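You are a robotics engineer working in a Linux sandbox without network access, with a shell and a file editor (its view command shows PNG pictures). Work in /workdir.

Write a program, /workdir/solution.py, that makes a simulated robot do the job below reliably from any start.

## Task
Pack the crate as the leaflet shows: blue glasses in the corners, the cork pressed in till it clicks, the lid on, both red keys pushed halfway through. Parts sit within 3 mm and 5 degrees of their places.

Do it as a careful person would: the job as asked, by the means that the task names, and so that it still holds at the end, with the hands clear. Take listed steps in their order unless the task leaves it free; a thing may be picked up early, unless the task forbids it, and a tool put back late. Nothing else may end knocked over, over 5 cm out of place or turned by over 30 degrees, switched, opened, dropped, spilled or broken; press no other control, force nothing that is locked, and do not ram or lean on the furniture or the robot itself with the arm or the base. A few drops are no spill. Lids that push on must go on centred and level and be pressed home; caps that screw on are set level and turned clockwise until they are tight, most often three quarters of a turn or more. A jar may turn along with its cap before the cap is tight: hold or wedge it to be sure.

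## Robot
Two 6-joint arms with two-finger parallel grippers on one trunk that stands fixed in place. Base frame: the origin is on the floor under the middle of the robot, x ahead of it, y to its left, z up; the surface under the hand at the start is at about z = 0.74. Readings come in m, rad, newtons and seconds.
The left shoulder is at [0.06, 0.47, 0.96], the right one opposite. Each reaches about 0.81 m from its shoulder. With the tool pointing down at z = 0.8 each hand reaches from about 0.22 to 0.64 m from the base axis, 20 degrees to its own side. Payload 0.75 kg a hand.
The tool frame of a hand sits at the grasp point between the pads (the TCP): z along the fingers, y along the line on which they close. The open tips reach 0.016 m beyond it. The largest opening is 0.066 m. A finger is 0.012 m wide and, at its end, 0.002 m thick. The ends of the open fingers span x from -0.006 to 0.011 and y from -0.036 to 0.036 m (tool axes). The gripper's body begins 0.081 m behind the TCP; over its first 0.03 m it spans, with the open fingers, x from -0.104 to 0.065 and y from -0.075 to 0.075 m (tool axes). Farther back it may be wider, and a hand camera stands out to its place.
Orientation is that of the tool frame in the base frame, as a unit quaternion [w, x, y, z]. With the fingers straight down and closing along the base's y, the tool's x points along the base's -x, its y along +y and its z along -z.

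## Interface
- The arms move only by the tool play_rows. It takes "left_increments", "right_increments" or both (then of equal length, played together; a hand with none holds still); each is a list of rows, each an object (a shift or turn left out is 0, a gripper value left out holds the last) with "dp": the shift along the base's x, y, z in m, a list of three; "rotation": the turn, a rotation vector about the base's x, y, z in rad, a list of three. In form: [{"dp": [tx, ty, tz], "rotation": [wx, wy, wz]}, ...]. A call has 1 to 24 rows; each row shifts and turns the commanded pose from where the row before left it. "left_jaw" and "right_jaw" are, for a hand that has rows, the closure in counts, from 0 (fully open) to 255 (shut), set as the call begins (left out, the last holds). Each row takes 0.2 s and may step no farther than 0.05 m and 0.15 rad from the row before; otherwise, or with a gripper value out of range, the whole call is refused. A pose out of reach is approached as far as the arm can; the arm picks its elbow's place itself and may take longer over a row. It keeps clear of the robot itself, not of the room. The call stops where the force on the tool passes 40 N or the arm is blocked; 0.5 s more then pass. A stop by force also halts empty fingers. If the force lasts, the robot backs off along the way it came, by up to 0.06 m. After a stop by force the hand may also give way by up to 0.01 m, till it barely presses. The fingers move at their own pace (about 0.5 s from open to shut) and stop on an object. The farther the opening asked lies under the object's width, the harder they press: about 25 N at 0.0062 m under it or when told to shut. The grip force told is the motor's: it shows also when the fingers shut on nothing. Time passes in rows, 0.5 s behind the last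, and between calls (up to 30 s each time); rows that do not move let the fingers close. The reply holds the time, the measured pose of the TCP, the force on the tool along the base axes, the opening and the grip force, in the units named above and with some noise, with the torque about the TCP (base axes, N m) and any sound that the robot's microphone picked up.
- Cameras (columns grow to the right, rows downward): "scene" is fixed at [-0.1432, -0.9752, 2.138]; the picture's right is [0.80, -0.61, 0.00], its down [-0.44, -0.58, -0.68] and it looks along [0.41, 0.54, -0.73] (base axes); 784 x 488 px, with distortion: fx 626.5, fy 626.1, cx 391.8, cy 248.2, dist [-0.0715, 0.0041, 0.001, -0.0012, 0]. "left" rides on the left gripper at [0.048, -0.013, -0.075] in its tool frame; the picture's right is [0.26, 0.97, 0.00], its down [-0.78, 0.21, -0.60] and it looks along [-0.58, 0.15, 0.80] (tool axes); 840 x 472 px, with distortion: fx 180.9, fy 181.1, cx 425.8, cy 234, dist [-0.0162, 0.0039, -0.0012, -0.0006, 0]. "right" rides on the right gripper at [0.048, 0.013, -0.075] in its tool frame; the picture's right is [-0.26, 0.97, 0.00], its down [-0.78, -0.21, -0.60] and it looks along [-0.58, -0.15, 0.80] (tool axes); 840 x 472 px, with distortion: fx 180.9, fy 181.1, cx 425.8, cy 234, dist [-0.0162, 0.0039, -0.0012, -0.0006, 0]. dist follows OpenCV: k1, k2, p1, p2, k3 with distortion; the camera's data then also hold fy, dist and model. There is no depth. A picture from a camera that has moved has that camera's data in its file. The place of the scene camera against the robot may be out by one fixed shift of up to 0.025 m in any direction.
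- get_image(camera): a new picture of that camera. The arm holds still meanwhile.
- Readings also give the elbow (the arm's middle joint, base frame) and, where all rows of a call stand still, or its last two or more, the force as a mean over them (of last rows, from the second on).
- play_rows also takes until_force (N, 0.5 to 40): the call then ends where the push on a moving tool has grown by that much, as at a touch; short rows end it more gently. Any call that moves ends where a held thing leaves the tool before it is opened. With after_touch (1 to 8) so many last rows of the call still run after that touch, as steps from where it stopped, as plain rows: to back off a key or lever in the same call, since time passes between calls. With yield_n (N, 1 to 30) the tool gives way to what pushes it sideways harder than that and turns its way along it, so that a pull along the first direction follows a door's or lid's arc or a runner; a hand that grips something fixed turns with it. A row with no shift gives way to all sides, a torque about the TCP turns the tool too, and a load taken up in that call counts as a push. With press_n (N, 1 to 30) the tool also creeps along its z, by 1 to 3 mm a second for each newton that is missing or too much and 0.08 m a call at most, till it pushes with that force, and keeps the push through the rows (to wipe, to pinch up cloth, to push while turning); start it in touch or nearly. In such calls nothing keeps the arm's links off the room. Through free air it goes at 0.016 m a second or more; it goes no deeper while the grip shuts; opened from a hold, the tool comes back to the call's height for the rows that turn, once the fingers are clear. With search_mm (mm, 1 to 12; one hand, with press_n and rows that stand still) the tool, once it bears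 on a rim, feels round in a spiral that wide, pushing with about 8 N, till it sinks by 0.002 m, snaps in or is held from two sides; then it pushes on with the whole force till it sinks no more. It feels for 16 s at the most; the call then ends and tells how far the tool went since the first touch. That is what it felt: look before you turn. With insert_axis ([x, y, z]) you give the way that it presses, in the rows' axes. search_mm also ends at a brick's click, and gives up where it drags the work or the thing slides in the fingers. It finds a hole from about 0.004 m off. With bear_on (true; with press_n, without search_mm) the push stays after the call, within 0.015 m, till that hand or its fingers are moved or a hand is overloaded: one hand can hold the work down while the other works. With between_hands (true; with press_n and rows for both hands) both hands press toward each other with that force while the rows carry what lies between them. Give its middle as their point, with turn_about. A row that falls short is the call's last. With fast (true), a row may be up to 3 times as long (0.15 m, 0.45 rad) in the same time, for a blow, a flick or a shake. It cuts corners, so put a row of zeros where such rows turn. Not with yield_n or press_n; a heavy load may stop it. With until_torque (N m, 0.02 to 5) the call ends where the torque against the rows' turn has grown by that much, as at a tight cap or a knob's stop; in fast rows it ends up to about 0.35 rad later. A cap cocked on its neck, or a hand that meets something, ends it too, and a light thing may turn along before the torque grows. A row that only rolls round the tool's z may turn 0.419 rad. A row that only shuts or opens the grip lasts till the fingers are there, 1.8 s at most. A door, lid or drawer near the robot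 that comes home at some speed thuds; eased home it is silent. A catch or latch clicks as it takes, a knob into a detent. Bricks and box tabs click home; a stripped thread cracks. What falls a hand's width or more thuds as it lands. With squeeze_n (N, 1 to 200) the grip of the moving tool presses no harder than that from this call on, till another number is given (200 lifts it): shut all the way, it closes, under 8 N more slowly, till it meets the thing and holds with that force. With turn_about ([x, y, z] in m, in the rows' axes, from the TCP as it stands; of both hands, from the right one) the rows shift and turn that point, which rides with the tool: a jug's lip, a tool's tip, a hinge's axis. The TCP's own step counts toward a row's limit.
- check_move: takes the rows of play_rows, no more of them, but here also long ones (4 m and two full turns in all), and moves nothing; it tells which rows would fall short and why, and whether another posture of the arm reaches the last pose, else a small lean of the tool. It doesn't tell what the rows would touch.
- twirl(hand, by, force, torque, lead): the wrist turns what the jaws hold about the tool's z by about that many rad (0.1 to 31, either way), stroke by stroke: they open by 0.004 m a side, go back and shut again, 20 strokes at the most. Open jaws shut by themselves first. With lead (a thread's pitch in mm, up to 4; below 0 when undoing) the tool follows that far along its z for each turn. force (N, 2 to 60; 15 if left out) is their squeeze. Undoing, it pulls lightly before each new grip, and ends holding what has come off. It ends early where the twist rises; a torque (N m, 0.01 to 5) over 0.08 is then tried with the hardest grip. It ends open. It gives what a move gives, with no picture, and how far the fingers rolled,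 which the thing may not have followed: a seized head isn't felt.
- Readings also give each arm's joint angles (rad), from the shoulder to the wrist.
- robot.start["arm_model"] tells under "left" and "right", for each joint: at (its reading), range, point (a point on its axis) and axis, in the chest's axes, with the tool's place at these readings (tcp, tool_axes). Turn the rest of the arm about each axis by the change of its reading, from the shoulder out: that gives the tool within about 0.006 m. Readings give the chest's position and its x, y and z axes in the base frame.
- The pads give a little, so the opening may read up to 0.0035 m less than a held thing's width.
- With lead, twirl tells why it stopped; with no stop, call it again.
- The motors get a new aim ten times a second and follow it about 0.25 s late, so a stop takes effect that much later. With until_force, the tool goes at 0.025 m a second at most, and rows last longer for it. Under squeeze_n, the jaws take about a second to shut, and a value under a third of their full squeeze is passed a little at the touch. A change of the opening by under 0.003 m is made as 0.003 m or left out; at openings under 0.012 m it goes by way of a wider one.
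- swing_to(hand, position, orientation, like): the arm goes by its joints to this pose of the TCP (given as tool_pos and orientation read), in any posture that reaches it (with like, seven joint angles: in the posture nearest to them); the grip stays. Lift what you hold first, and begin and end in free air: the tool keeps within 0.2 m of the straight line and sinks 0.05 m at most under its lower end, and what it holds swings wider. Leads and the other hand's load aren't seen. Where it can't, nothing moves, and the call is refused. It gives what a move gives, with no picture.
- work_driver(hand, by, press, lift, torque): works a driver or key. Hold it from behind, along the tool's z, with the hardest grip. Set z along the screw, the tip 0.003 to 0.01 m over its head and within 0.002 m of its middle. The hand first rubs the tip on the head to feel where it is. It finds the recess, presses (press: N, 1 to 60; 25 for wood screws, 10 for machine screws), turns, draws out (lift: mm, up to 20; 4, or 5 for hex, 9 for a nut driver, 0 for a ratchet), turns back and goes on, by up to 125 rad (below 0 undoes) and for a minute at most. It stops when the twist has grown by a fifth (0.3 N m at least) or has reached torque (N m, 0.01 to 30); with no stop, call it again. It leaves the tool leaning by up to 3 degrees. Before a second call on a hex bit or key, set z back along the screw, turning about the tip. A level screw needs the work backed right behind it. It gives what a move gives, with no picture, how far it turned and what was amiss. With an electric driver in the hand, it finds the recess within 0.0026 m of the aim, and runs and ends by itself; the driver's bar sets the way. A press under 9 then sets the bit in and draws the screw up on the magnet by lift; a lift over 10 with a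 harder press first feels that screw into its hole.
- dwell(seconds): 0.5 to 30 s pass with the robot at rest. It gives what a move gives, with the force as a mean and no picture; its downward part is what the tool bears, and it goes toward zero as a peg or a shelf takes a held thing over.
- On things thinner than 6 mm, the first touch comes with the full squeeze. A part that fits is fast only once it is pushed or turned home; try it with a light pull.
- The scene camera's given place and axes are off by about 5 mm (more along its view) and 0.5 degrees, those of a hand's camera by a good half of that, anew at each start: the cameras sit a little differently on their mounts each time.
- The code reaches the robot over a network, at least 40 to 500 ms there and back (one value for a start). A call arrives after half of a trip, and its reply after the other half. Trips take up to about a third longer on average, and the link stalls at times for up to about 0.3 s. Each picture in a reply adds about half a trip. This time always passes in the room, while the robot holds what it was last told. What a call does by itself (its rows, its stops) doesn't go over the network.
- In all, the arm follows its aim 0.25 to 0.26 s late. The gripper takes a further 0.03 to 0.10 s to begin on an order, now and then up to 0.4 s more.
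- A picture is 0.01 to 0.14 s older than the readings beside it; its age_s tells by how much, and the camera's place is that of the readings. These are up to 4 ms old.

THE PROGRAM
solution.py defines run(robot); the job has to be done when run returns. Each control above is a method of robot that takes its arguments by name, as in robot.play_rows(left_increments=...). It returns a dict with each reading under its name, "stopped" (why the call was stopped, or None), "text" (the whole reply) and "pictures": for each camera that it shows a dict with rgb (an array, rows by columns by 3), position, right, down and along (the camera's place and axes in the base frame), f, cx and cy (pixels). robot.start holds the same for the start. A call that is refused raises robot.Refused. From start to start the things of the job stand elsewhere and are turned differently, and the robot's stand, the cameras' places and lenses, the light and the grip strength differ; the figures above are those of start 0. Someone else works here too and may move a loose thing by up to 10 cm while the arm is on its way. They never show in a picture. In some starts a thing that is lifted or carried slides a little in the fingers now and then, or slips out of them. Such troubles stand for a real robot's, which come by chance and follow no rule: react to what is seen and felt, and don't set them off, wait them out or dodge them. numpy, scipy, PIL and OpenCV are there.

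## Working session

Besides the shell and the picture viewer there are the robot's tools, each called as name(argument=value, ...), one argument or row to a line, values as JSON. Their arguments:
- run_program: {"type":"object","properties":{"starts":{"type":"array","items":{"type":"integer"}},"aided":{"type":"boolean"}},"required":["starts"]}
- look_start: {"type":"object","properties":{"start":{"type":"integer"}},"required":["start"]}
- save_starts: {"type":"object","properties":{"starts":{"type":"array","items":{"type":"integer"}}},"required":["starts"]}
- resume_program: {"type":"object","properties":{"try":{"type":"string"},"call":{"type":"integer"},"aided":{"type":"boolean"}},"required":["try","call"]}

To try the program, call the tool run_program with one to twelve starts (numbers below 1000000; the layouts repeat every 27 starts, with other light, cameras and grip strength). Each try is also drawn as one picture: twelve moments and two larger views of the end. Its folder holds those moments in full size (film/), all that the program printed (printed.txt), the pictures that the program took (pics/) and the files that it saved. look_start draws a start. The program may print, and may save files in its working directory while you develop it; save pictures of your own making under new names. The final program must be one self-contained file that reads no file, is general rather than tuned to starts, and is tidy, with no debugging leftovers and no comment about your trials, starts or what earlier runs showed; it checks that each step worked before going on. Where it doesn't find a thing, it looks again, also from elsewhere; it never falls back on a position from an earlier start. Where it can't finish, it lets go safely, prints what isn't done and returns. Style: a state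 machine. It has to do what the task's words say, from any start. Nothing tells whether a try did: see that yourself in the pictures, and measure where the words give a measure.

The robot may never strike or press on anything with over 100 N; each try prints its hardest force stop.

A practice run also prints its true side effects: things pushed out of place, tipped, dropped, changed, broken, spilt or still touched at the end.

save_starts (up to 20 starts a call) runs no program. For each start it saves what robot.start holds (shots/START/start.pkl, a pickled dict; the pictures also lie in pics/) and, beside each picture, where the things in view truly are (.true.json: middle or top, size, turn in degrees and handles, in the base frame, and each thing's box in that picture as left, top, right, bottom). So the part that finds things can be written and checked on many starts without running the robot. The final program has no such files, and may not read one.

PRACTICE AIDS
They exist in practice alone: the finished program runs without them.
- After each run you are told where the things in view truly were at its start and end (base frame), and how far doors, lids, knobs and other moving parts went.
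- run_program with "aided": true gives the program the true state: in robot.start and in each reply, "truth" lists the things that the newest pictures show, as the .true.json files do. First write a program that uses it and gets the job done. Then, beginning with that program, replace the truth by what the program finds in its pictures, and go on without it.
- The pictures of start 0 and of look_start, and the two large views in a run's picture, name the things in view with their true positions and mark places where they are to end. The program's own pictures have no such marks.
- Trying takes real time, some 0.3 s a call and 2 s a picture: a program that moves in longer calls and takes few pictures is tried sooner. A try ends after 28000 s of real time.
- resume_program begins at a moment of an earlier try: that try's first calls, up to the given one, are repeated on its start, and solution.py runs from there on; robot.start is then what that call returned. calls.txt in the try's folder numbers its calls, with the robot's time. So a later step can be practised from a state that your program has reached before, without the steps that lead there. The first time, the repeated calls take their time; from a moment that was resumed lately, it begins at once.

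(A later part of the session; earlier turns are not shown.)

```bash
cd /workdir; cat src/h_plan.py
```

```text
# ---------------------------------------------------------------- grasps and plans

CRUISE = TABLE + 0.13
Grasp = namedtuple("Grasp", "pose held width opening cost edgewise sliding", defaults=[False, False])
Place = namedtuple("Place", "kind pose entry")
Plan = namedtuple("Plan", "cost arm thing grasp goal place")


def grasps_at(points, headings, leans, width, opening, cost=0.0, twist=0.0, base=np.eye(4)):
    """Tool poses in a thing's axes, and its pose in the tool's once the fingers have shut and turned it by `twist`.

    Lengths are in millimetres and angles in degrees.
    """
    def tool(point, heading, lean):
        axes = pointing(heading * DEG, lean * DEG)
        return base @ frame(np.array(point) * MM - axes @ PAD, axes)

    return [Grasp(tool(point, heading + twist, lean), inverse(tool(point, heading, lean)), width * MM, opening * MM, cost + ((lean - 5) / 25) ** 2)
            for point, heading, lean in product(points, headings, leans)]


def handle_grasps(alongs, height, leans):
    """Grasps of the lid's handle; the fingers may turn the lid as they shut."""
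    return [grasp for twist, along in product(range(-36, 37, 12), alongs)
            for grasp in grasps_at([(along, 0, height)], (0, 180), leans, 18, 40 + abs(twist) / 2, (twist / 15) ** 2 + min(abs(along), 15) / 4, twist)]


def sliding_grasps_of(thing):
    """The ways to hold the crate, the rack or the lid to slide it over the table."""
    grasps = {Kinds.crate: grasps_at([(-85.5, 0, 44), (85.5, 0, 44)], (90, -90), range(0, 45, 5), 9, 28),
              Kinds.rack: grasps_at([(x, 0, 17) for x in RACK_SLOTS], (90, -90), range(0, 35, 10), 16, 28),
              Kinds.lid: handle_grasps((-38, -24, 24, 38), 26, range(30, 64, 4))}
    return [grasp._replace(sliding=True) for grasp in grasps[thing.kind]]


def grasps_of(thing, neck_leans=(0, 10, 20)):
    """The ways to hold a thing for its place, deep in the fingers if there is room."""
    kind, all_round = thing.kind, range(0, 360, 15)
    if kind is Kinds.key:
        return grasps_at([(0, -17, 0), (0, 17, 0)], (90, -90), range(-20, 50, 10), 12, 30) if thing.pose[2, 2] > 0.7 else []
    if kind is Kinds.lid:
        return handle_grasps((-10, 0, 10), 23, range(0, 54, 4))
    if kind in (Kinds.flask, Kinds.corked, Kinds.cork):
        return grasps_at([(0, 0, 15 if kind is Kinds.cork else 52.5)], all_round, neck_leans, 24.8, 43)
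    if kind.shape is GLASS:
        return [grasp for height, opening, cost in ((50, 56, 0), (58, 56, 3), (58, 49, 5))
                for grasp in grasps_at([(0, 0, height)], all_round, range(0, 45, 10), 40.5, opening, cost)]
    return [grasp for height, cost in ((25, 0), (30, 2)) for grasp in grasps_at([(0, 0, height)], (90, -90), range(-20, 45, 10), 3, 20, cost)]


def rough_grasps_of(thing):
    """The ways to hold a thing from above however it lies; they serve to move it somewhere handier, or to turn it over."""
    kind, tilt, leans = thing.kind, np.arctan2(-thing.pose[2, 0], thing.pose[2, 2]), range(-45, 55, 5)
    if kind is Kinds.key:
        upright = thing.pose[2, 2] > 0.7
        base = np.eye(4) if upright else frame(rotation=about_y(-np.pi / 2))
        grasps = grasps_at([(0, 0, 2)], (0, 180), leans, 54, 66, 0.5, base=base)
        for twist in range(-45, 46, 15):
            grasps += grasps_at([(0, 0, 0)], (90, -90), (-30, -15, *range(0, 55, 5)), 12 if upright else 16, 32 + abs(twist) / 3, (twist / 25) ** 2, twist, base)
        return grasps
    if not is_tipped(thing.pose) or kind is Kinds.lid:
        return grasps_of(thing, range(-40, 41, 10))
    if kind.period:
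        base = frame(kind.shape.middle, about_y(-np.pi / 2))
        return [grasp._replace(edgewise=True) for along, lean in product((-44, 44), range(0, 45, 10))
                for grasp in grasps_at([(0, along, 2 + 5 * np.sin(lean * DEG))], (90, -90), [lean], 42, 56, lean / 8, base=base)]
    girths = ([(24, 38, 0.3), (36, 39, 0), (48, 40, 0.3), (58, 41, 1)] if kind.shape is GLASS
              else [(12, 24.8, 0)] if kind is Kinds.cork else [(24, 46.6, 0), (52, 24.8, 2)])
    twists = range(0, 180, 30) if is_inverted(thing.pose) else [0]
    return [grasp for (height, width, cost), (spare, tight), twist in product(girths, ((15, 0), (7, 2)), twists)
            for grasp in grasps_at([(0, 0, 0)], (0, 180), leans, width, width + spare, cost + tight, twist, frame(height * MM * EZ, about_y(-tilt)))]


def places_in_crate():
    """What goes where, in the leaflet's order. `entry` leads from a place to where the part comes free."""
    def place(kind, x, y, z, entry, yaw=0.0):
        return Place(kind, flat(x * MM, y * MM, z * MM, yaw), np.array(entry) * MM)

    over_walls = (0, 0, WALL_TOP - FLOOR)
    return [*(place(Kinds.slots_up, a * PITCH / 2, 0, FLOOR, over_walls) for a in (1, -1)),
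            *(place(Kinds.slots_down, 0, a * PITCH / 2, FLOOR, over_walls, np.pi / 2) for a in (-1, 1)),
            place(Kinds.flask, 0, 0, FLOOR, over_walls),
            place(Kinds.cork, 0, 0, FLOOR + CORK_SEAT, (0, 0, 8)),
            *(place(Kinds.blue, a * PITCH, b * PITCH, FLOOR, over_walls) for b, a in product((1, -1), repeat=2)),
            *(place(Kinds.orange, a * PITCH, b * PITCH, FLOOR, over_walls) for a, b in ((0, 1), (1, 0), (0, -1), (-1, 0))),
            place(Kinds.lid, 0, 0, POST_SHOULDER, (0, 0, POST_TOP - POST_SHOULDER)),
            *(place(Kinds.key, 0, a * TENON, LID_TOP + 8, (0, -a * 35, 0)) for a in (-1, 1))]


def alike(kind, pose):
    """The poses in which a thing fills the same place."""
    return [pose @ flat(0, 0, 0, yaw) for yaw in np.arange(0, 2 * np.pi - 1e-6, kind.period or 15 * DEG)]


def clearance(tool, opening, things, level=TABLE, most=8 * MM):
    """The room round a hand. Its body must keep farther off than its fingers."""
    for shape, spare in ((fingers(round(opening / MM)), 0), (HAND_BODY, 6 * MM)):
        most = min(most, foot(shape, tool) - level - 2 * spare + 2 * MM)
        for thing in things:
            if most > 0:
                most = gap(shape, tool, thing.shape, thing.pose, most + spare) - spare
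    return most


def upward(tool):
    """The way up that keeps a thing midway between the fingers."""
    return unit(EZ - tool[2, 1] * tool[:3, 1])


def hand_at(pose, opening):
    return [Part(fingers(round(opening / MM)), pose), Part(HAND_BODY, pose)]


def release_opening(grasp, place):
    """How far the fingers open to let go; in the crate there is little room."""
    return max(grasp.width + 7 * MM, 14 * MM) if place else grasp.opening


class Planner:
    """Picks the arm and the grasp by which a thing gets to one of several poses with the most ease and room."""

    def __init__(self, arms, world):
        self.arms, self.world = arms, world
        self.shunned = []  # arms and tool poses with which a grasp has failed

    def station(self, arm, tool, opening, offsets, things, level=TABLE):
        """The cost of being at a pose and at some offsets from it."""
        poses = [shifted(tool, offset) for offset in ((0, 0, 0), *offsets)]
        strain = max(arm.strain(pose) for pose in poses)
        room = min(clearance(pose, opening, things, level) for pose in poses) if np.isfinite(strain) else 0
        return strain + (8 * MM / room - 1) if room > 1.2 * MM else np.inf

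    def pick(self, arm, thing, grasp):
        """The cost of getting the fingers round a thing. As a last resort they may roll a toppled neighbour aside."""
        tool = thing.pose @ grasp.pose
        if gap(HAND_BODY, tool, thing.shape, thing.pose, 4 * MM) < 4 * MM:
            return np.inf
        others, turned = self.world.apart_from(thing), tool @ grasp.held
        jostles = size(difference(turned, thing.pose)[3:]) > DEG and any(
            gap(thing.shape, turned, other.shape, other.pose, 2 * MM) < 2 * MM for other in others if other is not thing.parent)
        firm = [other for other in others if other.kind.period or not is_tipped(other.pose)]
        holder = hand_at(thing.parent.pose, thing.parent.opening) if thing.parent in self.arms else []
        level, above = min(foot(thing.shape, thing.pose), TABLE), [0.03 * upward(tool)]
        cost = self.station(arm, tool, grasp.opening, above, others + holder, level)
        if np.isinf(cost) and firm != others and clearance(shifted(tool, 9 * MM * EZ), grasp.opening, others, level) > 0:
            cost = 10 + self.station(arm, tool, grasp.opening, above, firm + holder, level)
        return cost + 4 * jostles

    def plan(self, thing, goals, grasps, place=None):
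        """The best plan, or None. `goals` are pairs of a pose and its own cost. A held thing is taken over only with the grasps given."""
        options = [(0, 0, arm, thing.grasp._replace(held=thing.local)) for arm in self.arms if thing.parent is arm]
        for arm, grasp in product([arm for arm in self.arms if not self.world.load(arm)], grasps):
            tool = thing.pose @ grasp.pose
            cost = grasp.cost + sum(2 for other, pose in self.shunned if other is arm and size(difference(pose, tool)[3:]) < 25 * DEG)
            options.append((cost + arm.strain(tool), cost, arm, grasp))
        others = [other for other in self.world.apart_from(thing) if other.parent is not thing]
        entry = self.world.one(Kinds.crate).pose[:3, :3] @ place.entry if place else np.zeros(3)
        way_in = [entry + 0.025 * EZ, entry] + [entry / 3, entry * 2 / 3] * bool(size(entry) > 2 * entry[2])
        best, known, poses = Plan(np.inf, *[None] * 5), {}, np.reshape([goal for goal, _ in goals], (-1, 4, 4))
        for bound, cost, arm, grasp in sorted(options, key=lambda option: option[0]):
            if bound >= best.cost:
                break
            ends, opening = poses @ inverse(grasp.held), release_opening(grasp, place)
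            sound = np.flatnonzero((ends[:, 2, 2] < -0.4) & (abs(ends[:, 2, 1]) < np.where(poses[:, 2, 3] > CRUISE, 0.8, 0.3)))
            if len(sound) and thing.parent is not arm:
                cost += self.pick(arm, thing, grasp)
            for end, (goal, extra) in ((ends[k], goals[k]) for k in sound):
                if cost + extra < best.cost:
                    key = (arm, opening, (end.round(3) + 0.0).tobytes())
                    if key not in known:
                        known[key] = self.station(arm, end, opening, way_in, others)
                    if cost + extra + known[key] < best.cost:
                        best = Plan(cost + extra + known[key], arm, thing, grasp, goal, place)
        return best if best.arm else None


# ---------------------------------------------------------------- getting about


class Pilot:
    """Moves the hands over the things on the table, and takes pictures."""

    def __init__(self, arms, world):
        self.arms, self.world = arms, world

    def parts(self, arm, pose):
        """The hand and its load as shapes, with the tool at a pose."""
        load = self.world.load(arm)
        return hand_at(pose, arm.opening) + ([Part(load.shape, pose @ load.local)] if load else [])

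    def lowest(self, arm, pose):
        """The lowest point of the hand and its load, which may hang a little askew."""
        load = self.world.load(arm)
        heights = [foot(*part) for part in self.parts(arm, pose)]
        return min(*heights, heights[-1] - 0.1 * load.shape.radius if load else np.inf)

    def room(self, arm, pose, most):
        """The distance from a hand and its load to the other hand and the leaflet."""
        other = arm.other
        around = self.parts(other, other.pose) + [(thing.shape, thing.pose) for thing in self.world.all(Kinds.leaflet)]
        return min(gap(*part, *obstacle, most) for part in self.parts(arm, pose) for obstacle in around)

    def raised(self, arm, pose, reach=0.596):
        """A pose lifted clear of everything on the table, and drawn in where that takes it out of reach."""
        pose = shifted(pose, max(CRUISE - self.lowest(arm, pose), 0) * EZ)
        outward = unit((apply(pose, -WRIST * EZ) - arm.shoulder) * (1, 1, 0))
        return shifted(pose, -1.1 * max(arm.stretch(pose) - reach, 0) * outward)

    def rise(self, arm):
        """Lifts a hand straight up, or by the shoulder alone where the wrist cannot follow."""
        pose = self.raised(arm, arm.pose)
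        lift = pose[2, 3] - arm.pose[2, 3]
        if lift > 8 * MM:
            arm.follow(arm.straight(pose, 0.02) or arm.sweep(arm.joints, arm.joints - np.eye(6)[1] * lift / 0.35))

    def route(self, arm, goal):
        """The readings on a way over to above the goal, and the room that it leaves."""
        start, goal, routes = arm.pose, self.raised(arm, goal), []
        for via in ([], [start], [goal], [start, goal]):
            stops = [arm.solve(pose, 0.605) for pose in [self.raised(arm, pose, 0.48) for pose in via] + [goal]]
            if any(joints is None for joints in stops):
                continue
            path = [joints for a, b in zip([arm.joints] + stops, stops) for joints in arm.sweep(a, b)]
            lifted = [arm.solve(self.raised(arm, arm.pose_at(joints), 0.6), 0.605) for joints in path]
            path = [old if new is None or size(new - old) > 0.5 else new for old, new in zip(path, lifted)]
            routes.append((min(self.room(arm, arm.pose_at(joints), 25 * MM) for joints in path), path))
            if routes[-1][0] >= min(self.room(arm, start, 25 * MM), self.room(arm, goal, 25 * MM)) - 1 * MM:
                break
        return max(routes, key=lambda route: route[0], default=(0, None))

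    def travel(self, arm, goal, insist=True):
        """Goes up, and over to above the goal; the other hand makes way if need be."""
        self.rise(arm)
        if arm.calls > 25:
            arm.swing(arm.joints)
        room, path = self.route(arm, goal)
        if room < 10 * MM and insist:
            self.park(arm.other, False)
            room, path = self.route(arm, goal)
        if room <= 0:
            raise Trouble(f"there is no free way for the {arm.hand} hand")
        arm.follow(path)

    def home(self, arm):
        """The pose in which a hand waits; a load stays about level."""
        lean = min(np.arccos(-arm.pose[2, 2]), 40 * DEG) if self.world.load(arm) else 10 * DEG
        return frame((0.39 + 0.1 * np.sin(lean - 10 * DEG), 0.45 * arm.side, 0.98), pointing(0, lean))

    def park(self, arm, insist=True):
        if size(difference(self.home(arm), arm.pose)[:3]) > 0.03:
            self.travel(arm, self.home(arm), insist)

    def viewpoint(self, arm, target, distance, turned=0.0, roll=0.0, aside=0.0):
        """A pose from which the camera sees a point, as steeply and from as near that distance as may be."""
        best = None
        for lean, factor, extra in product(np.arange(10, 55, 5) * DEG, (1, 1.13, 1.27, 1.42, 1.6), (0, -0.3, 0.3)):
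            axes = pointing(arm.heading(target) + turned + extra, lean, roll)
            pose = frame(target - axes @ (arm.mount[:3, 3] + factor * distance * unit(np.array([-0.1, np.tan(aside), 1]))), axes)
            cost = lean / (15 * DEG) + 6 * (factor - 1) + 2 * abs(extra) + 0.5 * arm.strain(pose)
            if cost < (best[0] if best else np.inf) and self.lowest(arm, pose) > CRUISE and self.room(arm, pose, 0.03) >= 0.03:
                best = cost, pose

    def post(self, arm, thing, tools):
        """Takes an idle hand to where it best sees what the other one holds at the first of some poses."""
        worker, view = arm.other, copy(arm.view)
        busy = [part for tool in tools for part in self.parts(worker, tool)]
        pose = tools[0] @ thing.local
        target = apply(pose, thing.shape.middle)
        hiding = busy[:2] + [(other.shape, other.pose) for other in self.world.things if size(other.middle - target) < 0.15 and other is not thing]
        view.screens = [(fingers(round(arm.opening / MM)), inverse(arm.mount))]
        own = unit(target - apply(tools[0], worker.mount[:3, 3]))

        def worth(tool):
            strain, back = arm.strain(tool), inverse(tool @ arm.mount)
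            if strain > 3 or (abs(view.project(apply(back, target)) - view.centre + (0, 100)) > (330, 110)).any():
                return 0
            count = Trace(view, thing.shape, back @ pose, [(shape, back @ at) for shape, at in hiding], 4.0).count
            return count * (1.1 - (own @ unit(target - inverse(back)[:3, 3])) ** 2) / (1 + 0.1 * strain)

        options = [(1.4 * worth(arm.pose), arm.pose)]
        for bearing, distance, aside, lean in product(np.arange(-150, 151, 20) * DEG, (0.17, 0.21, 0.25, 0.29), (-1, 0, 1), (15 * DEG, 40 * DEG)):
            bearing += arm.heading(target)
            axes = pointing(bearing + aside * 50 * DEG, lean)
            tool = self.raised(arm, frame(target - distance * about_z(bearing)[:, 0] - axes @ arm.mount[:3, 3], axes))
            options.append((worth(tool), tool))
        for value, tool in sorted(options, key=lambda option: -option[0]):
            if value > 0 and min(gap(*part, *obstacle, 0.035) for part in self.parts(arm, tool) for obstacle in busy) >= 0.035:
                if tool is options[0][1]:
                    return True
                room, path = self.route(arm, tool)
                if room >= 20 * MM:
                    arm.follow(path)
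                    return True
        return False

    def look(self, arm):
        view, other = arm.look(), arm.other
        view.screens += [(shape, inverse(view.pose) @ pose) for shape, pose in self.parts(other, other.pose)[:2]]
        return view

    def look_at(self, arm, target, distance, *angles):
        """A list of one view of a point, or of none if no pose gives one."""
        self.park(arm.other)
        pose = self.viewpoint(arm, np.array(target), distance, *angles)
        if pose is None:
            return []
        self.travel(arm, pose)
        return [self.look(arm)]
```

```bash
cd /workdir; cat src/i_scout.py
```

```text
# ---------------------------------------------------------------- finding things

OUTLOOKS = ((0.6, 0.38), (0.33, 0.34), (0.33, 0.06), (0.55, 0.05))
RACKED = [(kind, frame((x * MM, 0, BOARD * MM))) for kind, x in zip([Kinds.slots_up] * 2 + [Kinds.slots_down] * 2, RACK_SLOTS)]


def note(*words):
    print(*words)


def levelled(pose):
    return flat(*pose[:2, 3], TABLE, yaw_of(pose))


def settled(pose):
    """The pose turned so that the axis which is most nearly plumb is plumb."""
    axis = pose[:3, abs(pose[2, :3]).argmax()]
    return stepped(pose, np.r_[0, 0, 0, np.arccos(min(abs(axis[2]), 1)) * unit(np.cross(axis * axis[2], EZ))])


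class Scout:
    """Calibrates the arms, finds the things and keeps their poses up to date."""

    def __init__(self, pilot):
        self.pilot, self.arms, self.world = pilot, pilot.arms, pilot.world
        self.calibration = None
        self.effort = 0  # the more searches have failed, the more spots are tried, and the less proof will do

    def look_over(self, arm, turned=0.0):
        """Views of an arm's half of the table."""
        return [view for x, y in OUTLOOKS for view in self.pilot.look_at(arm, (x, y * arm.side, TABLE), 0.28, turned * arm.side)]

    def look_round(self, arm, point, turned):
        """Views of the table round a point."""
        if size((point - arm.shoulder)[:2]) > 0.72:
            return []
        target = np.array([*point[:2], TABLE]) + 0.05 * about_z(arm.heading(point))[:, 0]
        return [view for aside in (-30 * DEG, 30 * DEG) for view in self.pilot.look_at(arm, target, 0.28, turned + aside)]

    # -- calibration

    def survey(self, turned):
        """Measures both arms' errors against the crate, and enters the crate, the rack and the leaflet. Gives the views."""
        self.world.things, self.calibration, views = self.world.all(Kinds.stand), Calibration(self.arms), []
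        for arm in self.arms:
            own = self.look_over(arm, turned)
            measure_mount(arm, own)
            own = [arm.place_view(view, view.joints, view.opening) for view in own]
            matches = self.world.candidates(Kinds.crate, Chart(own, TABLE + 23 * MM), own, 3, (), rough=True)
            note("crate", arm.hand, np.array([m.support * 100 for m in matches]))
            if not matches or matches[0].support < 0.6:
                raise Trouble("the crate is not in sight")
            pose, view = matches[0].pose, matches[0].views[0]
            if not self.calibration.landmarks:
                self.calibration.landmarks.append(nearest_alike(Kinds.crate, levelled(pose), np.eye(4)))
            self.sight(view, nearest_alike(Kinds.crate, pose, self.calibration.landmarks[0]), 0.3)
            tour = self.tour(arm, ((35, -30, 0), (35, 60, 20), (-35, 30, 0), (-35, -70, -20)))
            if len(tour) < 2:
                raise Trouble("the crate has been moved")
            views += own + tour
        if not (self.tour(self.arms[0], ((0, 0, 0),)) or self.tour(self.arms[0], ((20, 30, 0),))):
            raise Trouble("the crate has been moved")
        views = [view.arm.place_view(view, view.joints, view.opening) for view in views]
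        self.world.add(Kinds.crate, self.calibration.landmarks[0])
        rack = self.world.add(Kinds.rack, flat(0, 0))
        for kind, slot in RACKED:
            self.world.add(kind, slot, rack)
        if not self.refind(rack, views):
            raise Trouble("the rack is not in sight")
        self.find_leaflet(views)
        return views

    def sight(self, view, pose, doubt):
        """Adds a view of the crate near a pose to the calibration, if it shows there."""
        seen, root, fit = self.calibration.locate(view, CRATE, pose, doubt * np.r_[[5 * MM] * 3, [1.5 * DEG] * 3])
        note("sight", round(fit.support, 2), fit.x[:3] / MM, fit.x[3:] / DEG)
        if fit.support > 0.64:
            self.calibration.add(view, seen, root)
        return fit.support > 0.64

    def tour(self, arm, angles):
        """Sights the crate from several sides; gives the views that showed it."""
        views = []
        for angle in angles:
            pose = self.calibration.landmarks[-1]
            views += [view for view in self.pilot.look_at(arm, pose[:3, 3] + 0.04 * EZ, 0.22, *np.array(angle) * DEG) if self.sight(view, pose, 1.0)]
        return views

    def recalibrate(self, crate):
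        """Refines the arms' errors with the empty crate at a new place."""
        self.calibration.landmarks.append(crate.pose)
        for arm in self.arms:
            self.tour(arm, ((0, 0, 0), (30, 50, 0)))
        crate.put(self.calibration.landmarks[-1])

    # -- searching

    def find_leaflet(self, views):
        spread = np.array([25 * MM, 35 * MM, 1 * MM, 0.2 * DEG, 1 * DEG, 4 * DEG])
        x, y = self.world.one(Kinds.crate).pose[:2, 3]
        matches = [self.world.match(Kinds.leaflet, flat(x + 0.2, y + aside), views, spread, self.world.things, 6) for aside in (-0.1, 0, 0.07, 0.14, 0.21)]
        match = max(matches, key=merit)
        note("leaflet", round(match.support, 2), match.pose[:3, 3] / MM)
        if match.support > 0.5:
            self.world.add(Kinds.leaflet, match.pose)

    def find_tray(self):
        """Enters the tray, if the glasses stand in two rows of four."""
        points = np.array([thing.middle[:2] for thing in self.world.all(Kinds.blue, Kinds.orange)], np.float32)
        if len(points) > 5:
            middle, sides, angle = cv2.minAreaRect(points)
            if size(np.sort(sides) - (0.066, 0.198)) < 0.02:
                self.world.add(Kinds.tray, flat(*middle, yaw=(angle + 90 * (sides[0] > sides[1])) * DEG))

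    def refind(self, thing, views):
        """Searches the views for the crate or the rack, with what sits in it."""
        group, kind = self.world.whole(thing)
        others = [other for other in self.world.apart_from(thing) if other.parent is not thing]
        level = 16 if thing.kind is Kinds.rack else LID_TOP if group[-1].kind is Kinds.lid else WALL_TOP
        matches = self.world.candidates(kind, Chart(views, TABLE + level * MM), views, 3, others)
        note("refind", kind.name, np.array([m.support * 100 for m in matches[:5]]), matches and matches[0].pose[:3, 3] / MM)
        if matches and matches[0].support > 0.56:
            thing.put(nearest_alike(kind, levelled(matches[0].pose), thing.pose))
            return True
        return False

    def enter(self, kind, places, matches, expected=False):
        """Enters things of a kind where the matches are convincing, as long as the places lack some."""
        need = max(kind.proof[0] - min(0.03 * self.effort, 0.1), 0.42)
        for match in sorted(matches, key=merit, reverse=True):
            middle = apply(match.pose, kind.shape.middle)
            known = [thing for thing in self.world.things if thing.kind not in (Kinds.rack, Kinds.tray)]
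            if (kind in self.world.missing(places) and match.support > need - 0.1 and kind.tinted(match)
                    and all(thing.shape.distance(apply(inverse(thing.pose), [middle]))[0] > 3 * MM for thing in known)
                    and (match.support if expected else self.world.evidence(kind, match)) > need):
                self.world.add(kind, match.pose).put(squared(kind, match.pose), self.world.under(middle))
                note("found", kind.name, round(match.support, 2), round(match.tint, 2), middle / MM, round(tilt_of(match.pose) / DEG))

    def take_stock(self, views):
        """Checks the things that the views should show; forgets those that have gone, and finds the crate and the rack anew."""
        def in_sight(thing):
            others = self.world.apart_from(*self.world.whole(thing)[0])
            return any(size(thing.middle - view.pose[:3, 3]) < 0.36 and shown(view, thing.shape, thing.pose, others) > 0.4 for view in views)

        loose = [thing for thing in self.world.apart_from(*self.world.all(Kinds.stand, Kinds.tray, Kinds.leaflet)) if not (thing.place or thing.tight or thing.parent in self.arms)]
        gone = [thing for thing in loose if in_sight(thing) and not self.track(thing, views, 1.5)]
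        self.world.things = [thing for thing in self.world.things if thing not in gone or thing.kind in (Kinds.crate, Kinds.rack)]
        for thing in self.world.all(Kinds.crate, Kinds.rack):
            if thing in gone:
                self.refind(thing, views)

    def find_missing(self, places, views):
        """Looks for a thing for each place that has none yet."""
        chart, crate, rack = Chart(views), self.world.one(Kinds.crate), self.world.one(Kinds.rack)
        for kind, count in self.world.missing(places).items():
            hints = [crate.pose @ places[0].pose] * (places[0].kind is kind) + [rack.pose @ slot for other, slot in RACKED if other is kind]
            self.enter(kind, places, [self.world.match(kind, hint, views, kind.spread, self.world.things) for hint in hints], expected=True)
            if kind in self.world.missing(places):
                self.enter(kind, places, self.world.candidates(kind, chart, views, count + 4 + 2 * self.effort, self.world.things))
        if not self.world.all(Kinds.tray):
            self.find_tray()

    def find_fallen(self, places, views):
        """Looks for missing things in any pose: on the table, and on top of the crate."""
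        top = LID_TOP if any(lid.place for lid in self.world.all(Kinds.lid)) else WALL_TOP
        charts = [Chart(views, TABLE + (ground + 16) * MM) for ground in (0, top) if self.world.missing(places)]
        for kind, count in self.world.missing(places).items():
            self.enter(kind, places, [match for chart in charts for match in self.world.fallen(kind, chart, views, count + 2 + self.effort)])

    # -- measuring

    def track(self, thing, views, doubt=1.0):
        """Brings a thing's pose up to date; tells whether it is still there."""
        thing = thing.parent if thing.tight else thing
        group, kind = self.world.whole(thing)
        tipped = is_tipped(thing.pose)
        turns = [4 * DEG] * 3 if tipped else [kind.wobble / 2] * 2 + [2 * DEG if kind.period else 0.1 * DEG]
        spread = doubt * np.array([3.5 * MM, 3.5 * MM, (2.5 if tipped else 1.5) * MM, *turns])
        unsure = tipped or kind.rests[1:] and thing.parent is not self.world.one(Kinds.crate)
        others = self.world.apart_from(*group)
        matches = [self.world.match(kind, pose, views, spread, others) for pose in (kind.guesses(thing.pose) if unsure else [thing.pose])]
        if kind.shape is CORK and max(map(merit, matches)) < 0.72:
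            matches += self.world.tumbled(kind, thing.middle, views, others)
        match = max(matches, key=lambda match: merit(match) + 0.03 * (match is matches[0]))
        step = difference(match.pose, thing.pose)
        note("  track", kind.name, *[round(m.support, 2) for m in matches], "tint", round(match.tint, 2), match.count, step[:3] / MM, step[3:] / DEG)
        if match.support < (0.56 if kind.shape.radius > 0.05 else 0.42) or match.tint < (0.2 if match.support > 0.55 else 0.45):
            return False
        pose = squared(kind, match.pose)
        lies_flat = thing.kind is Kinds.key and size(difference(settled(pose), pose)[3:]) < 5 * DEG
        thing.put(settled(pose) if lies_flat else pose, thing.parent)
        return True

    def compare(self, thing, views, pivot, spread):
        """Fits a thing and the crate at once. Gives the crate's pose as the first view has it, or None if the thing does not show."""
        crate = self.world.one(Kinds.crate)
        group, whole = self.world.whole(crate, thing)
        loose = [other for other in self.world.apart_from(thing, *group) if other.parent is crate]
        centre, pose = frame(crate.middle), thing.pose
        shift = np.array([2 * MM, 2 * MM, 1.5 * MM, 0.4 * DEG, 0.4 * DEG, 0.7 * DEG])
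        hiding, about = [in_view(view, loose) for view in views], inverse(centre) @ crate.pose

        def poses(x):
            return pivot @ nudge(x[:6]) @ inverse(pivot) @ pose, centre @ nudge(x[6:12]) @ about

        def scene(x):
            mine, its = poses(x)
            parts = []
            for k, view in enumerate(views):
                back = inverse(centre @ nudge(x[12:] * k) @ inverse(centre) @ view.pose)
                a, b = (thing.shape, back @ mine), (whole.shape, back @ its)
                parts += [(view, *a, [b] + hiding[k]), (view, *b, [a] + hiding[k])]
            return parts

        def hunted(x, scale):
            """The numbers with those of the thing replaced by the outcome of a search."""
            sights = [(view, shape, seen @ inverse(pose) @ pivot, inverse(pivot) @ pose, others) for view, shape, seen, others in scene(x)[::2]]
            return np.r_[hunt(sights, scale * spread, thing.kind.tint, 300)[0], x[6:]]

        start = np.zeros(18)
        its = [(view, shape, seen @ inverse(about), about, others) for view, shape, seen, others in scene(start)[1::2]]
        each = [hunt([sight], shift, None, 200)[0] for sight in its]
        apart, together = np.r_[start[:6], each[0], each[0] - each[-1]], np.r_[start[:6], hunt(its, shift, None, 150)[0], start[12:]]
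        spreads = np.r_[1.5 * spread, 1.5 * shift, shift]
        fits = [Fit(scene, spreads, x).refine((3, 2)) for x in (start, hunted(apart, np.array([0.7, 0.5, 0.6, 0.3, 0.15, 0.2])), hunted(together, 1))]
        fit = max(fits, key=lambda fit: sum(fit.supports) - 0.03 * (fit is fits[-1])).refine((2,))
        counts = np.array([trace.count for trace in fit.traces]).reshape(-1, 2) + 1e-6
        supports = (np.reshape(fit.supports, (-1, 2)) * counts).sum(0) / counts.sum(0)
        note("  compare", *["%d/%d" % (100 * s, t.count) for s, t in zip(fit.supports, fit.traces)], *(fit.x.reshape(3, 6) / np.repeat([MM, DEG], 3)))
        if supports[1] < 0.52:
            raise Trouble("the crate is not where it was")
        if supports[0] < 0.5:
            return None
        found, seen = poses(fit.x)
        crate.put(levelled(seen))
        thing.put(found if thing.parent in self.arms else crate.pose @ inverse(seen) @ found, thing.parent)
        return seen
```

```bash
cd /workdir; sed -n 1,260p src/j_job.py
```

```text
# ---------------------------------------------------------------- the job

WORK_SPOT = flat(0.315, 0.0)  # both hands reach all of the crate here
OFFERS = [(flat(x, 0, CRUISE + 0.04, side * np.pi / 2) @ resting(SLOTS_UP, 45), 0) for x in (0.37, 0.42) for side in (-1, 1)]
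PATIENCE = 8  # troubles in a row before giving up
U = np.repeat([MM, DEG], 3)


class Job:
    """The state machine. Each state is a method that returns the next one."""

    def __init__(self, robot):
        self.robot, self.arms = robot, [Arm(robot, hand) for hand in HANDS]
        self.arms[0].other, self.arms[1].other = self.arms[::-1]
        self.world = World()
        self.pilot, self.planner = Pilot(self.arms, self.world), Planner(self.arms, self.world)
        self.scout = Scout(self.pilot)
        self.todo, self.undone, self.way = places_in_crate(), [], []
        self.plan = self.crate = self.tool = self.retreat = None
        self.troubles = self.redone = self.moves = 0  # since a place was last filled
        self.watched, self.inspections = False, 3
        self.settling = {arm: np.zeros(3) for arm in self.arms}  # how far, in the tool's axes, a glass ends from where it is aimed

    def run(self, state=None):
        state = state or self.wake
        for _ in range(800):
            try:
                state = state()
            except (Trouble, self.robot.Refused, ValueError, cv2.error) as trouble:
                note("trouble:", trouble)
                self.troubles += 1
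                state = self.recover if self.crate else self.survey
                if self.troubles >= PATIENCE:
                    state = self.give_up if self.troubles < PATIENCE + 3 else None
            if state is None:
                break
        for place in self.undone + self.todo:
            note(f"not done: the {place.kind.name} is not in its place")

    # -- states: finding things

    def wake(self):
        for arm in self.arms:
            arm.swing(arm.solve(self.pilot.home(arm)))
        return self.survey

    def survey(self):
        views = self.scout.survey(self.troubles * (-1) ** self.troubles * 12 * DEG)
        self.scout.find_missing(self.todo, views)
        self.crate, self.troubles = self.world.one(Kinds.crate), 0
        return self.choose

    def recover(self):
        """Frees the hands of what is not safely held, and lifts them."""
        for arm in self.arms:
            load, working = self.world.load(arm), self.plan and arm is self.plan.arm
            if load and load.grasp.sliding:
                load.put(levelled(load.pose))
            elif load and not arm.grips(load.grasp.width):
                load.put(load.pose)
                self.world.things.remove(load)
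            if working and not self.world.load(arm):
                arm.jaws(max(arm.opening, release_opening(self.plan.grasp, self.plan.place)))
            elif working and self.retreat is not None:
                arm.line(self.retreat, 0.006, free=False)
            self.pilot.rise(arm)
        self.retreat = None
        return self.search

    def search(self):
        """Looks again with the free hands: where the trouble was, and if need be over the whole table."""
        def update():
            self.scout.take_stock(views)
            self.scout.find_missing(self.todo, views)
            self.scout.find_fallen(self.todo, views)

        free, views, self.scout.effort = [arm for arm in self.arms if not self.world.load(arm)], [], self.troubles
        spot, turned = self.plan and self.plan.thing.middle, self.troubles // 2 * (-1) ** self.troubles * 12 * DEG
        for arm in free:
            arm.jaws(FULL_OPENING)
            views += self.scout.look_round(arm, spot, turned) if self.plan and self.troubles else []
        if views:
            update()
        if free and (not views or self.troubles > 1 or self.todo[0].kind in self.world.missing(self.todo)):
            views += [view for arm in free for view in self.scout.look_over(arm, turned)]
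            update()
        return self.choose

    # -- states: deciding

    def choose(self):
        if not self.todo:
            return self.finish
        if self.todo[0].kind is Kinds.lid and self.inspections:
            return self.inspect
        if self.moves > 2 * PATIENCE:
            return self.give_up
        self.plan, self.moves = None, self.moves + 1
        self.plan = self.plan_room() or self.plan_packing()
        if self.plan.thing.parent is self.plan.arm:
            return self.carry if self.plan.place else self.put_down
        return self.approach

    def in_the_way(self, way, pose, shape):
        """Whether a thing at a pose would meet the crate on its way over some stops, or lie too near it at the last."""
        stops = [self.crate.pose, *way]
        poses = [stepped(a, difference(b, a) * share) for a, b in zip(stops, way) for share in (0.2, 0.4, 0.6, 0.8, 1)]
        near = [gap(CRATE, crate, shape, pose, 0.03) for crate in stops[:1] + poses]
        return near[-1] < 0.025 or min(near) < min(0.012, near[0] - 3 * MM)

    def plan_room(self):
        """The next step in bringing the crate to the work spot, if it is not there and can be drawn there."""
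        self.way, here = [], self.crate.pose
        plan = size(difference(WORK_SPOT, here)[:2]) > 0.025 and self.planner.plan(self.crate, [(WORK_SPOT, 0)], sliding_grasps_of(self.crate))
        if not plan:
            return None
        others = [thing for thing in self.world.apart_from(self.crate) if thing.parent not in (self.crate, *self.arms)]
        ways = [[WORK_SPOT]] + [[flat(x, here[1, 3] * share), WORK_SPOT] for x, share in ((0.37, 1), (0.32, 1), (0.32, 0.5), (here[0, 3], 0))]
        blocked = [([thing for thing in others if self.in_the_way(way, thing.pose, thing.shape)], way) for way in ways]
        things, self.way = min(blocked, key=lambda entry: sum(thing.shape.radius for thing in entry[0]))
        shifts = (self.plan_shift(thing) for thing in things if thing.shape.radius < 0.05)
        return next(filter(None, shifts), plan)

    def plan_place(self, thing, place):
        """A plan to put a thing in a place. Only a divider that was picked up flat changes hands for it."""
        goals = [(pose, 0) for pose in alike(place.kind, self.crate.pose @ place.pose)]
        return self.planner.plan(thing, goals, grasps_of(thing) if thing.parent not in self.arms or thing.grasp.edgewise else [], place)

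    def cost_from(self, thing, pose, planning):
        """The cost of a plan if a thing lay at a pose."""
        local, parent = thing.local, thing.parent
        thing.put(pose)
        plan = planning()
        thing.local, thing.parent = local, parent
        return plan.cost if plan else 20

    def free_spots(self, thing):
        """The best few spots that are free for a thing, each with a cost."""
        spots = []
        for x, y in product((0.27, 0.33, 0.39), (0.2, 0.26, 0.32, 0.38, -0.2, -0.26, -0.32)):
            room = min(other.shape.distance(apply(inverse(other.pose), [(x, y, TABLE + 3 * MM)]))[0] for other in self.world.apart_from(thing))
            if room > thing.shape.radius + 0.02 and not self.in_the_way(self.way, flat(x, y) @ thing.kind.rests[0], thing.shape):
                spots.append((0.1 / room + 4 * size(thing.middle[:2] - (x, y)) + 10 * abs(abs(y) - 0.23), x, y))
        return sorted(spots)[:4]

    def landings(self, thing, poses, outlook):
        """Goals at free spots. The thing comes to rest as in the first pose, also from the others; `outlook` plans what follows."""
        kind, lying, goals = thing.kind, is_tipped(poses[0]), []
        for (cost, x, y), yaw in product(self.free_spots(thing), np.arange(0, (2 * np.pi if lying else kind.period or 1e-3) - 1e-6, 30 * DEG)):
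            spot = flat(x, y, yaw=yaw)
            cost += self.cost_from(thing, spot @ poses[0], outlook) if outlook else 0
            for pose in poses:
                toppling = 4 * size(difference(settled(pose), pose)[3:])
                goals += [(turned @ pose, cost + toppling) for turned in ([spot] if lying else alike(kind, spot))]
        return goals

    def plan_shift(self, thing, place=None):
        """A plan to put a thing at a free spot: upright and handy for a place if that can be done, else on its side and handy for that.

        A divider cannot stand alone; it is held out for the other hand instead.
        """
        def plan(goals):
            return self.planner.plan(thing, goals, [] if thing.parent in self.arms else rough_grasps_of(thing))

        kind, side = thing.kind, tilt_of(thing.kind.rests[-1]) / DEG
        tipped = bool(side) and (thing.parent in self.arms or is_tipped(thing.pose))
        tilts = [0] + [20, -20] * tipped + [160, -160] * (tipped and kind is Kinds.key)
        upright = OFFERS if tipped and kind.tight and place else self.landings(
            thing, [resting(kind.shape, degrees) for degrees in tilts], place and (lambda: self.plan_place(thing, place)))
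        lying = [flat(0, 0, 0, np.pi * (sign < 0)) @ resting(kind.shape, sign * (side + more)) for more, sign in product((0, 20, -20), (1, -1))]
        return plan(upright) or tipped and plan(self.landings(thing, lying, place and (lambda: plan(upright))))

    def plan_draw(self, thing, step):
        """A plan to draw the rack or the lid a step nearer, the way that leaves it most room."""
        arm = min(self.arms, key=lambda arm: size(thing.middle - arm.shoulder))
        others = [other for other in self.world.apart_from(thing) if other.parent is not thing]
        goals = []
        for aside, yaw in product(np.arange(-40, 41, 20) * DEG, np.arange(-24, 25, 12) * DEG if thing.kind is Kinds.lid else [0]):
            goal = shifted(thing.pose @ flat(0, 0, 0, yaw), -step / np.cos(aside) * about_z(arm.heading(thing.middle) + aside)[:, 0])
            room = min(gap(thing.shape, goal, other.shape, other.pose, 0.01) for other in others)
            goals.append((goal, aside**2 + yaw**2 + 300 * (0.01 - room)))
        return self.planner.plan(thing, goals, sliding_grasps_of(thing))

    def plan_packing(self):
        """A plan that fills the next place, or else clears it, or else brings a thing for it within reach."""
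        def distance(thing):
            return size((thing.middle - apply(self.crate.pose, place.pose[:3, 3]))[:2])

        place = self.todo[0]
        spare = sorted((thing for thing in self.world.apart_from(self.crate) if not thing.place), key=distance)
        loads = [thing for thing in spare if thing.parent in self.arms]
        blocking = [thing for thing in spare if thing.parent is self.crate and (is_tipped(thing.pose) or distance(thing) < place.kind.shape.high[1] + 0.02)]
        things = loads or blocking[:1] or [thing for thing in spare if thing.kind is place.kind]
        if not things:
            raise Trouble(f"no {place.kind.name} is in sight")
        fitting = [thing for thing in things if thing.kind is place.kind]
        ready = [thing for thing in fitting if not (set(blocking) - {thing} or loads and self.troubles > 2)]
        neighbours = [other for other in spare if other.shape.radius < 0.05 and not loads and 0 < size(other.middle - things[0].middle) < 0.1]
        far = [thing for thing in things[:1] if min(size(thing.middle - arm.shoulder) for arm in self.arms) > 0.6]
        plans = chain((self.plan_place(thing, place) for thing in ready),
                      (self.plan_shift(thing, place if thing in fitting else None) for thing in things if not thing.tight or thing.parent is self.crate),
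                      (self.plan_draw(thing.parent, 0.022) for thing in far if thing.parent in self.world.all(Kinds.rack)),
                      (self.plan_draw(thing, 0.04) for thing in far if thing.kind is Kinds.lid),
                      (self.plan_shift(thing) for thing in neighbours))
        plan = next(filter(None, plans), None)
        if not plan:
            raise Trouble(f"the {things[0].kind.name} is out of reach")
        return plan

    # -- states: taking and moving

    def approach(self):
        """Comes down over the thing, and looks at it twice on the way."""
        arm, thing, grasp = self.plan.arm, self.plan.thing, self.plan.grasp
        tool, views = thing.pose @ grasp.pose, []
        note("take", thing.kind.name, arm.hand, round(self.plan.cost, 1), thing.middle / MM, "lean", round(np.arccos(min(-tool[2, 2], 1)) / DEG), "stretch", round(arm.stretch(tool), 3), "to", self.plan.goal[:3, 3] / MM)
        if thing.parent not in self.arms:
            self.pilot.park(arm.other)
        self.pilot.travel(arm, shifted(tool, 0.06 * upward(tool)), False)
        arm.jaws(grasp.opening)
        for doubt in (1.0, 0.6):
            if views:
                arm.line(shifted(tool, 0.03 * upward(tool)))
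            views.append(self.pilot.look(arm))
            if not self.scout.track(thing, views, doubt):
                raise Trouble(f"the {thing.kind.name} is not where it was")
            tool, expected = thing.pose @ grasp.pose, tool
            if size(difference(tool, expected)[3:]) > 30 * DEG or np.isinf(self.planner.pick(arm, thing, grasp)):
                return self.choose
        return self.grip

    def grip(self):
        arm, thing, grasp = self.plan.arm, self.plan.thing, self.plan.grasp
        tool, source, former = thing.pose @ grasp.pose, thing.parent, thing.grasp
        arm.line(shifted(tool, 6 * MM * upward(tool)), 0.008)
        arm.creep(shifted(tool, -3 * MM * EZ * grasp.edgewise), PAD, 1.5 * MM)
        miss = difference(inverse(arm.pose) @ tool @ frame(PAD), frame(PAD))
        arm.jaws(0, grasp.edgewise)
        note("  shut", miss / U, "opening", round(arm.opening / MM, 1), arm.force)
        if not arm.grips(grasp.width):
            self.planner.shunned.append((arm, tool))
            self.world.things = self.world.apart_from(thing if thing.tight or self.planner.shunned[1:] and thing.shape.radius < 0.05 else None)
            arm.jaws(grasp.opening)
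            raise Trouble(f"the fingers missed the {thing.kind.name}")
        thing.origin = thing.pose
        thing.local = frame(PAD) @ nudge(miss * (1, 0, 1, 0, 1, 0)) @ frame(-PAD) @ grasp.held
        thing.parent, thing.grasp, arm.heard = arm, grasp, ""
        if grasp.sliding:
            return self.drag
        if source in self.arms:
            source.jaws(former.width + 7 * MM)
            source.line(source.pose @ frame(-0.05 * EZ), 0.01)
        if source is self.crate and self.plan.place:
            arm.line(shifted(arm.pose, self.entry), 0.006, free=False)
        arm.line(shifted(arm.pose, 0.025 * upward(arm.pose)), 0.008)
        return self.carry if self.plan.place else self.put_down

    def let_go(self):
        arm = self.plan.arm
        arm.jaws(release_opening(self.plan.grasp, self.plan.place))
```

```bash
cd /workdir; sed -n 261,490p src/j_job.py
```

```text
        self.retreat = None
        arm.line(shifted(arm.pose, 0.03 * upward(arm.pose)), 0.008)

    def drag(self):
        """Slides a thing over the table."""
        arm, thing = self.plan.arm, self.plan.thing
        for stop in self.way if thing is self.crate else [self.plan.goal]:
            arm.line(shifted(stop @ inverse(thing.local), 1 * MM * EZ), 0.008, free=False)
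        thing.put(levelled(thing.pose))
        self.let_go()
        if not self.scout.track(thing, self.pilot.look_at(arm, thing.middle, 0.24), 4):
            raise Trouble(f"the {thing.kind.name} is not where it was put")
        thing.put(levelled(thing.pose))
        if thing is self.crate and len(self.scout.calibration.landmarks) < 2:
            self.scout.recalibrate(thing)
            if self.world.missing(self.todo):
                return self.search
        return self.choose

    def put_down(self):
        """Sets the thing in hand on the table; a goal in the air is where the other hand takes it."""
        arm, thing, goal = self.plan.arm, self.plan.thing, self.plan.goal
        tool = goal @ inverse(thing.local)
        self.pilot.park(arm.other)
        self.pilot.travel(arm, tool)
        if goal[2, 3] > CRUISE:
            return self.choose
        arm.line(shifted(tool, 0.012 * EZ))
        arm.creep(tool, thing.local[:3, 3], 4 * MM)
        note("  down", difference(goal, thing.pose) / U, arm.opening / MM, arm.force)
        thing.put(squared(thing.kind, settled(goal)))
        self.let_go()
        if not self.scout.track(thing, [self.pilot.look(arm)], 1.5):
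            raise Trouble(f"the {thing.kind.name} is not where it was put")
        return self.choose

    # -- states: packing

    @property
    def entry(self):
        return self.crate.pose[:3, :3] @ self.plan.place.entry

    def seat(self, crate):
        """Where the part in hand is to end, with the crate at a pose."""
        pose, kind = self.plan.place.pose, self.plan.place.kind
        if kind is Kinds.cork:
            pose = flat(*self.world.one(Kinds.flask).local[:2, 3], pose[2, 3])
        return nearest_alike(kind, crate @ pose, self.plan.goal)

    def both_views(self):
        return [self.pilot.look(arm) for arm in [self.plan.arm] + [self.plan.arm.other] * self.watched]

    def measure_hold(self, doubt):
        """Looks how the part sits in the fingers, and works out the tool's pose at which it will be seated."""
        arm, thing = self.plan.arm, self.plan.thing
        if not arm.grips(thing.grasp.width):
            raise Trouble(f"the {thing.kind.name} has slipped from the fingers")
        spread, views = np.array([2.5 * MM, 0.5 * MM, 2.5 * MM, 1 * DEG, 3 * DEG, 1 * DEG]), self.both_views()
        for factor in (doubt, 2.5, 4):
            crate = self.scout.compare(thing, views, arm.pose @ frame(PAD), factor * spread)
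            if crate is not None:
                self.tool = self.seat(crate) @ inverse(thing.local)
                return
        raise Trouble(f"the {thing.kind.name} does not show in the fingers")

    def to_go(self):
        """How far the part in hand still is from its seat, along its way in."""
        return difference(self.plan.thing.pose, self.tool @ self.plan.thing.local)[:3] @ unit(self.entry)

    def carry(self):
        """Brings the part over its place, and the other hand's camera to where it can watch."""
        arm, thing, watcher = self.plan.arm, self.plan.thing, self.plan.arm.other
        tool = self.seat(self.crate.pose) @ inverse(thing.local)
        hover = shifted(tool, self.entry + 9 * MM * EZ)
        self.pilot.park(watcher)
        self.pilot.travel(arm, shifted(hover, 0.012 * EZ))
        self.watched = thing.shape is not GLASS and self.pilot.post(watcher, thing, [hover, tool, arm.pose])
        note("  watcher", self.watched, watcher.pose[:3, 3] / MM, watcher.pose[:3, 2])
        self.measure_hold(1.0)
        return self.lower if thing.shape is GLASS else self.enter

    def enter(self):
        """Lines the part up at the brink of its place and starts it in; tries anew if it catches."""
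        arm, thing, entry = self.plan.arm, self.plan.thing, self.entry
        upright, depth = entry[2] > size(entry) / 2, min(9 * MM, 0.7 * size(entry)) + 4 * MM * (thing.kind is Kinds.key)
        for attempt in range(1, 5):
            arm.line(shifted(self.tool, entry + 9 * MM * EZ), 0.012)
            self.measure_hold(0.5)
            brink = shifted(self.tool, entry + 2.5 * MM * EZ * upright)
            arm.creep(brink, thing.local[:3, 3], lever=0.01 + thing.shape.radius * bool(thing.kind.period))
            note("  brink", difference(thing.pose, brink @ thing.local) / U, arm.force)
            self.retreat, before = shifted(arm.pose, 4 * MM * unit(entry)), thing.local
            if upright:
                arm.creep(shifted(self.tool, entry - depth * EZ), thing.local[:3, 3], 3 * MM, 0)
            else:
                arm.line(shifted(arm.pose, (size(entry) - depth - self.to_go()) * unit(entry)), 0.003, free=False, sag=2 * MM * attempt)
            if thing.kind.period:
                self.measure_hold(0.7)
            note("  probe", difference(thing.pose, shifted(self.tool, entry - depth * unit(entry)) @ thing.local) / U, arm.force)
            if self.to_go() < size(entry) - depth + 4 * MM and size(difference(thing.local, before)[3:]) < (1.5 if upright else 6) * DEG:
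                return self.press if thing.kind is Kinds.cork else self.push if thing.kind.period else self.lower
            arm.line(self.retreat, 0.006, free=False)
            arm.line(shifted(self.tool, entry + 0.03 * EZ))
        raise Trouble(f"the {thing.kind.name} does not go in")

    def push(self):
        """Slides a guided part home."""
        arm, thing = self.plan.arm, self.plan.thing
        arm.line(shifted(self.tool, -1 * MM * EZ), 0.005, free=False)
        for _ in range(4 * (thing.kind is Kinds.key)):
            self.measure_hold(0.7)
            note("  pushed", difference(thing.pose, self.tool @ thing.local) / U, arm.force)
            if abs(self.to_go()) < 1.3 * MM:
                break
            arm.line(shifted(arm.pose, -self.to_go() * unit(self.entry)), 0.003, free=False)
        return self.release

    def lower(self):
        """Stands a loose part in the middle of its cell."""
        arm, thing = self.plan.arm, self.plan.thing
        if thing.shape is GLASS:
            arm.line(shifted(self.tool, self.entry + 0.035 * EZ))
        arm.line(shifted(self.tool, 9 * MM * EZ), 0.008)
        self.measure_hold(0.6)
        allowance = self.tool[:3, :3] @ self.settling[arm] * (1, 1, 0) * (thing.shape is GLASS)
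        arm.creep(shifted(self.tool, -0.3 * MM * EZ - allowance), thing.local[:3, 3], 0.7 * MM, 0)
        return self.release

    def press(self):
        """Presses the cork, harder each time, till it is heard to snap in; it is then one with the flask."""
        arm, cork, flask = self.plan.arm, self.plan.thing, self.world.one(Kinds.flask)
        for force in (9, 14, 20, 27, 0):
            if any(sound in arm.heard for sound in ("snap", "click")):
                break
            if self.to_go() < -5 * MM:
                self.let_go()
                raise Trouble("the fingers have slid down the cork")
            if not force:
                raise Trouble("the cork does not click")
            arm.press(force, cork.local[:3, 3])
            note("  pressed", force, difference(cork.pose, self.tool @ cork.local) / U, arm.force, arm.heard)
        self.world.things = self.world.apart_from(cork, flask)
        self.todo[0] = flask.place._replace(kind=Kinds.corked)
        corked = self.world.add(Kinds.corked, cork.local @ frame((0, 0, -CORK_SEAT * MM)), arm)
        self.plan = self.plan._replace(thing=corked, place=self.todo[0])
        return self.release

    def release(self):
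        thing, seat = self.plan.thing, self.seat(self.crate.pose)
        note("  seated", difference(thing.pose, self.tool @ thing.local) / U, self.plan.arm.force, round(self.plan.arm.opening / MM, 1))
        thing.put(seat if thing.kind.tight else frame((*thing.pose[:2, 3], seat[2, 3]), seat[:3, :3]), self.crate)
        thing.place = self.todo.pop(0)
        self.let_go()
        return self.check

    def verify(self, thing, views, tolerance):
        """Measures a packed thing; its place is opened again if it is not there, or not true enough."""
        def measured(shift, height, tilt):
            return self.scout.compare(thing, views, frame(thing.middle), np.r_[shift, shift, height, [tilt] * 3]) is not None

        def miss():
            return difference(thing.local @ frame(thing.shape.middle), seat @ frame(thing.shape.middle))

        place, tight = thing.place, thing.kind.tight
        spread = np.array([0.6 * MM, 1.2 * MM, 0.3 * DEG] if tight else [1.5 * MM, 0.8 * MM, 1 * DEG])
        shows = measured(*spread) or measured(*3 * spread)
        seat = nearest_alike(thing.kind, place.pose, thing.local)
        seated = shows and abs(miss()[2]) < 3 * MM and size(miss()[3:]) < 4 * DEG
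        note("  check0", thing.kind.name, shows, miss() / U)
        if seated and not thing.kind.period:
            thing.local = shifted(seat, miss()[:3] * (1, 1, 0))
            measured(1.5 * MM, 0.1 * MM, 0.15 * DEG)
        note("  check", thing.kind.name, shows, miss() / U)
        if seated and size(miss()[:2]) < (3 * MM if tight else tolerance):
            thing.local = seat if tight else thing.local
            return True
        thing.place = None
        self.todo.insert(0, place)
        if not shows:
            self.world.things.remove(thing)
            raise Trouble(f"the {thing.kind.name} does not show in its place")
        return False

    def check(self):
        arm, thing, place = self.plan.arm, self.plan.thing, self.plan.place
        good = self.verify(thing, self.both_views(), min(1.9 + 0.25 * self.redone, 2.8) * MM)
        if thing.shape is GLASS:
            miss = thing.middle - apply(self.crate.pose @ place.pose, GLASS.middle)
            self.settling[arm] += 0.3 * self.tool[:3, :3].T @ (miss * (1, 1, 0)).clip(-2.5 * MM, 2.5 * MM)
        if good:
            self.troubles = self.redone = self.moves = 0
            self.planner.shunned = []
        else:
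            self.redone += 1
        return self.choose

    def inspect(self):
        """Looks over the flask and the glasses once more before the lid hides them."""
        views = [view for arm in self.arms[::-1] for view in self.pilot.look_at(arm, self.crate.middle, 0.2)]
        results = [self.verify(thing, views, 2.7 * MM) for thing in self.world.all(Kinds.corked, Kinds.blue, Kinds.orange) if thing.place]
        self.inspections = 0 if all(results) else self.inspections - 1
        return self.choose

    # -- states: ending

    def give_up(self):
        """Puts down what is in the hands."""
        self.undone, self.todo = self.undone + self.todo, []
        self.recover()
        for load in filter(None, map(self.world.load, self.arms)):
            self.plan = self.plan_shift(load) or self.planner.plan(load, [(load.origin, 0)], [])
            if self.plan:
                return self.put_down
        return self.finish

    def finish(self):
        for arm in self.arms:
            self.pilot.park(arm)
        return None


def run(robot):
    Job(robot).run()
```

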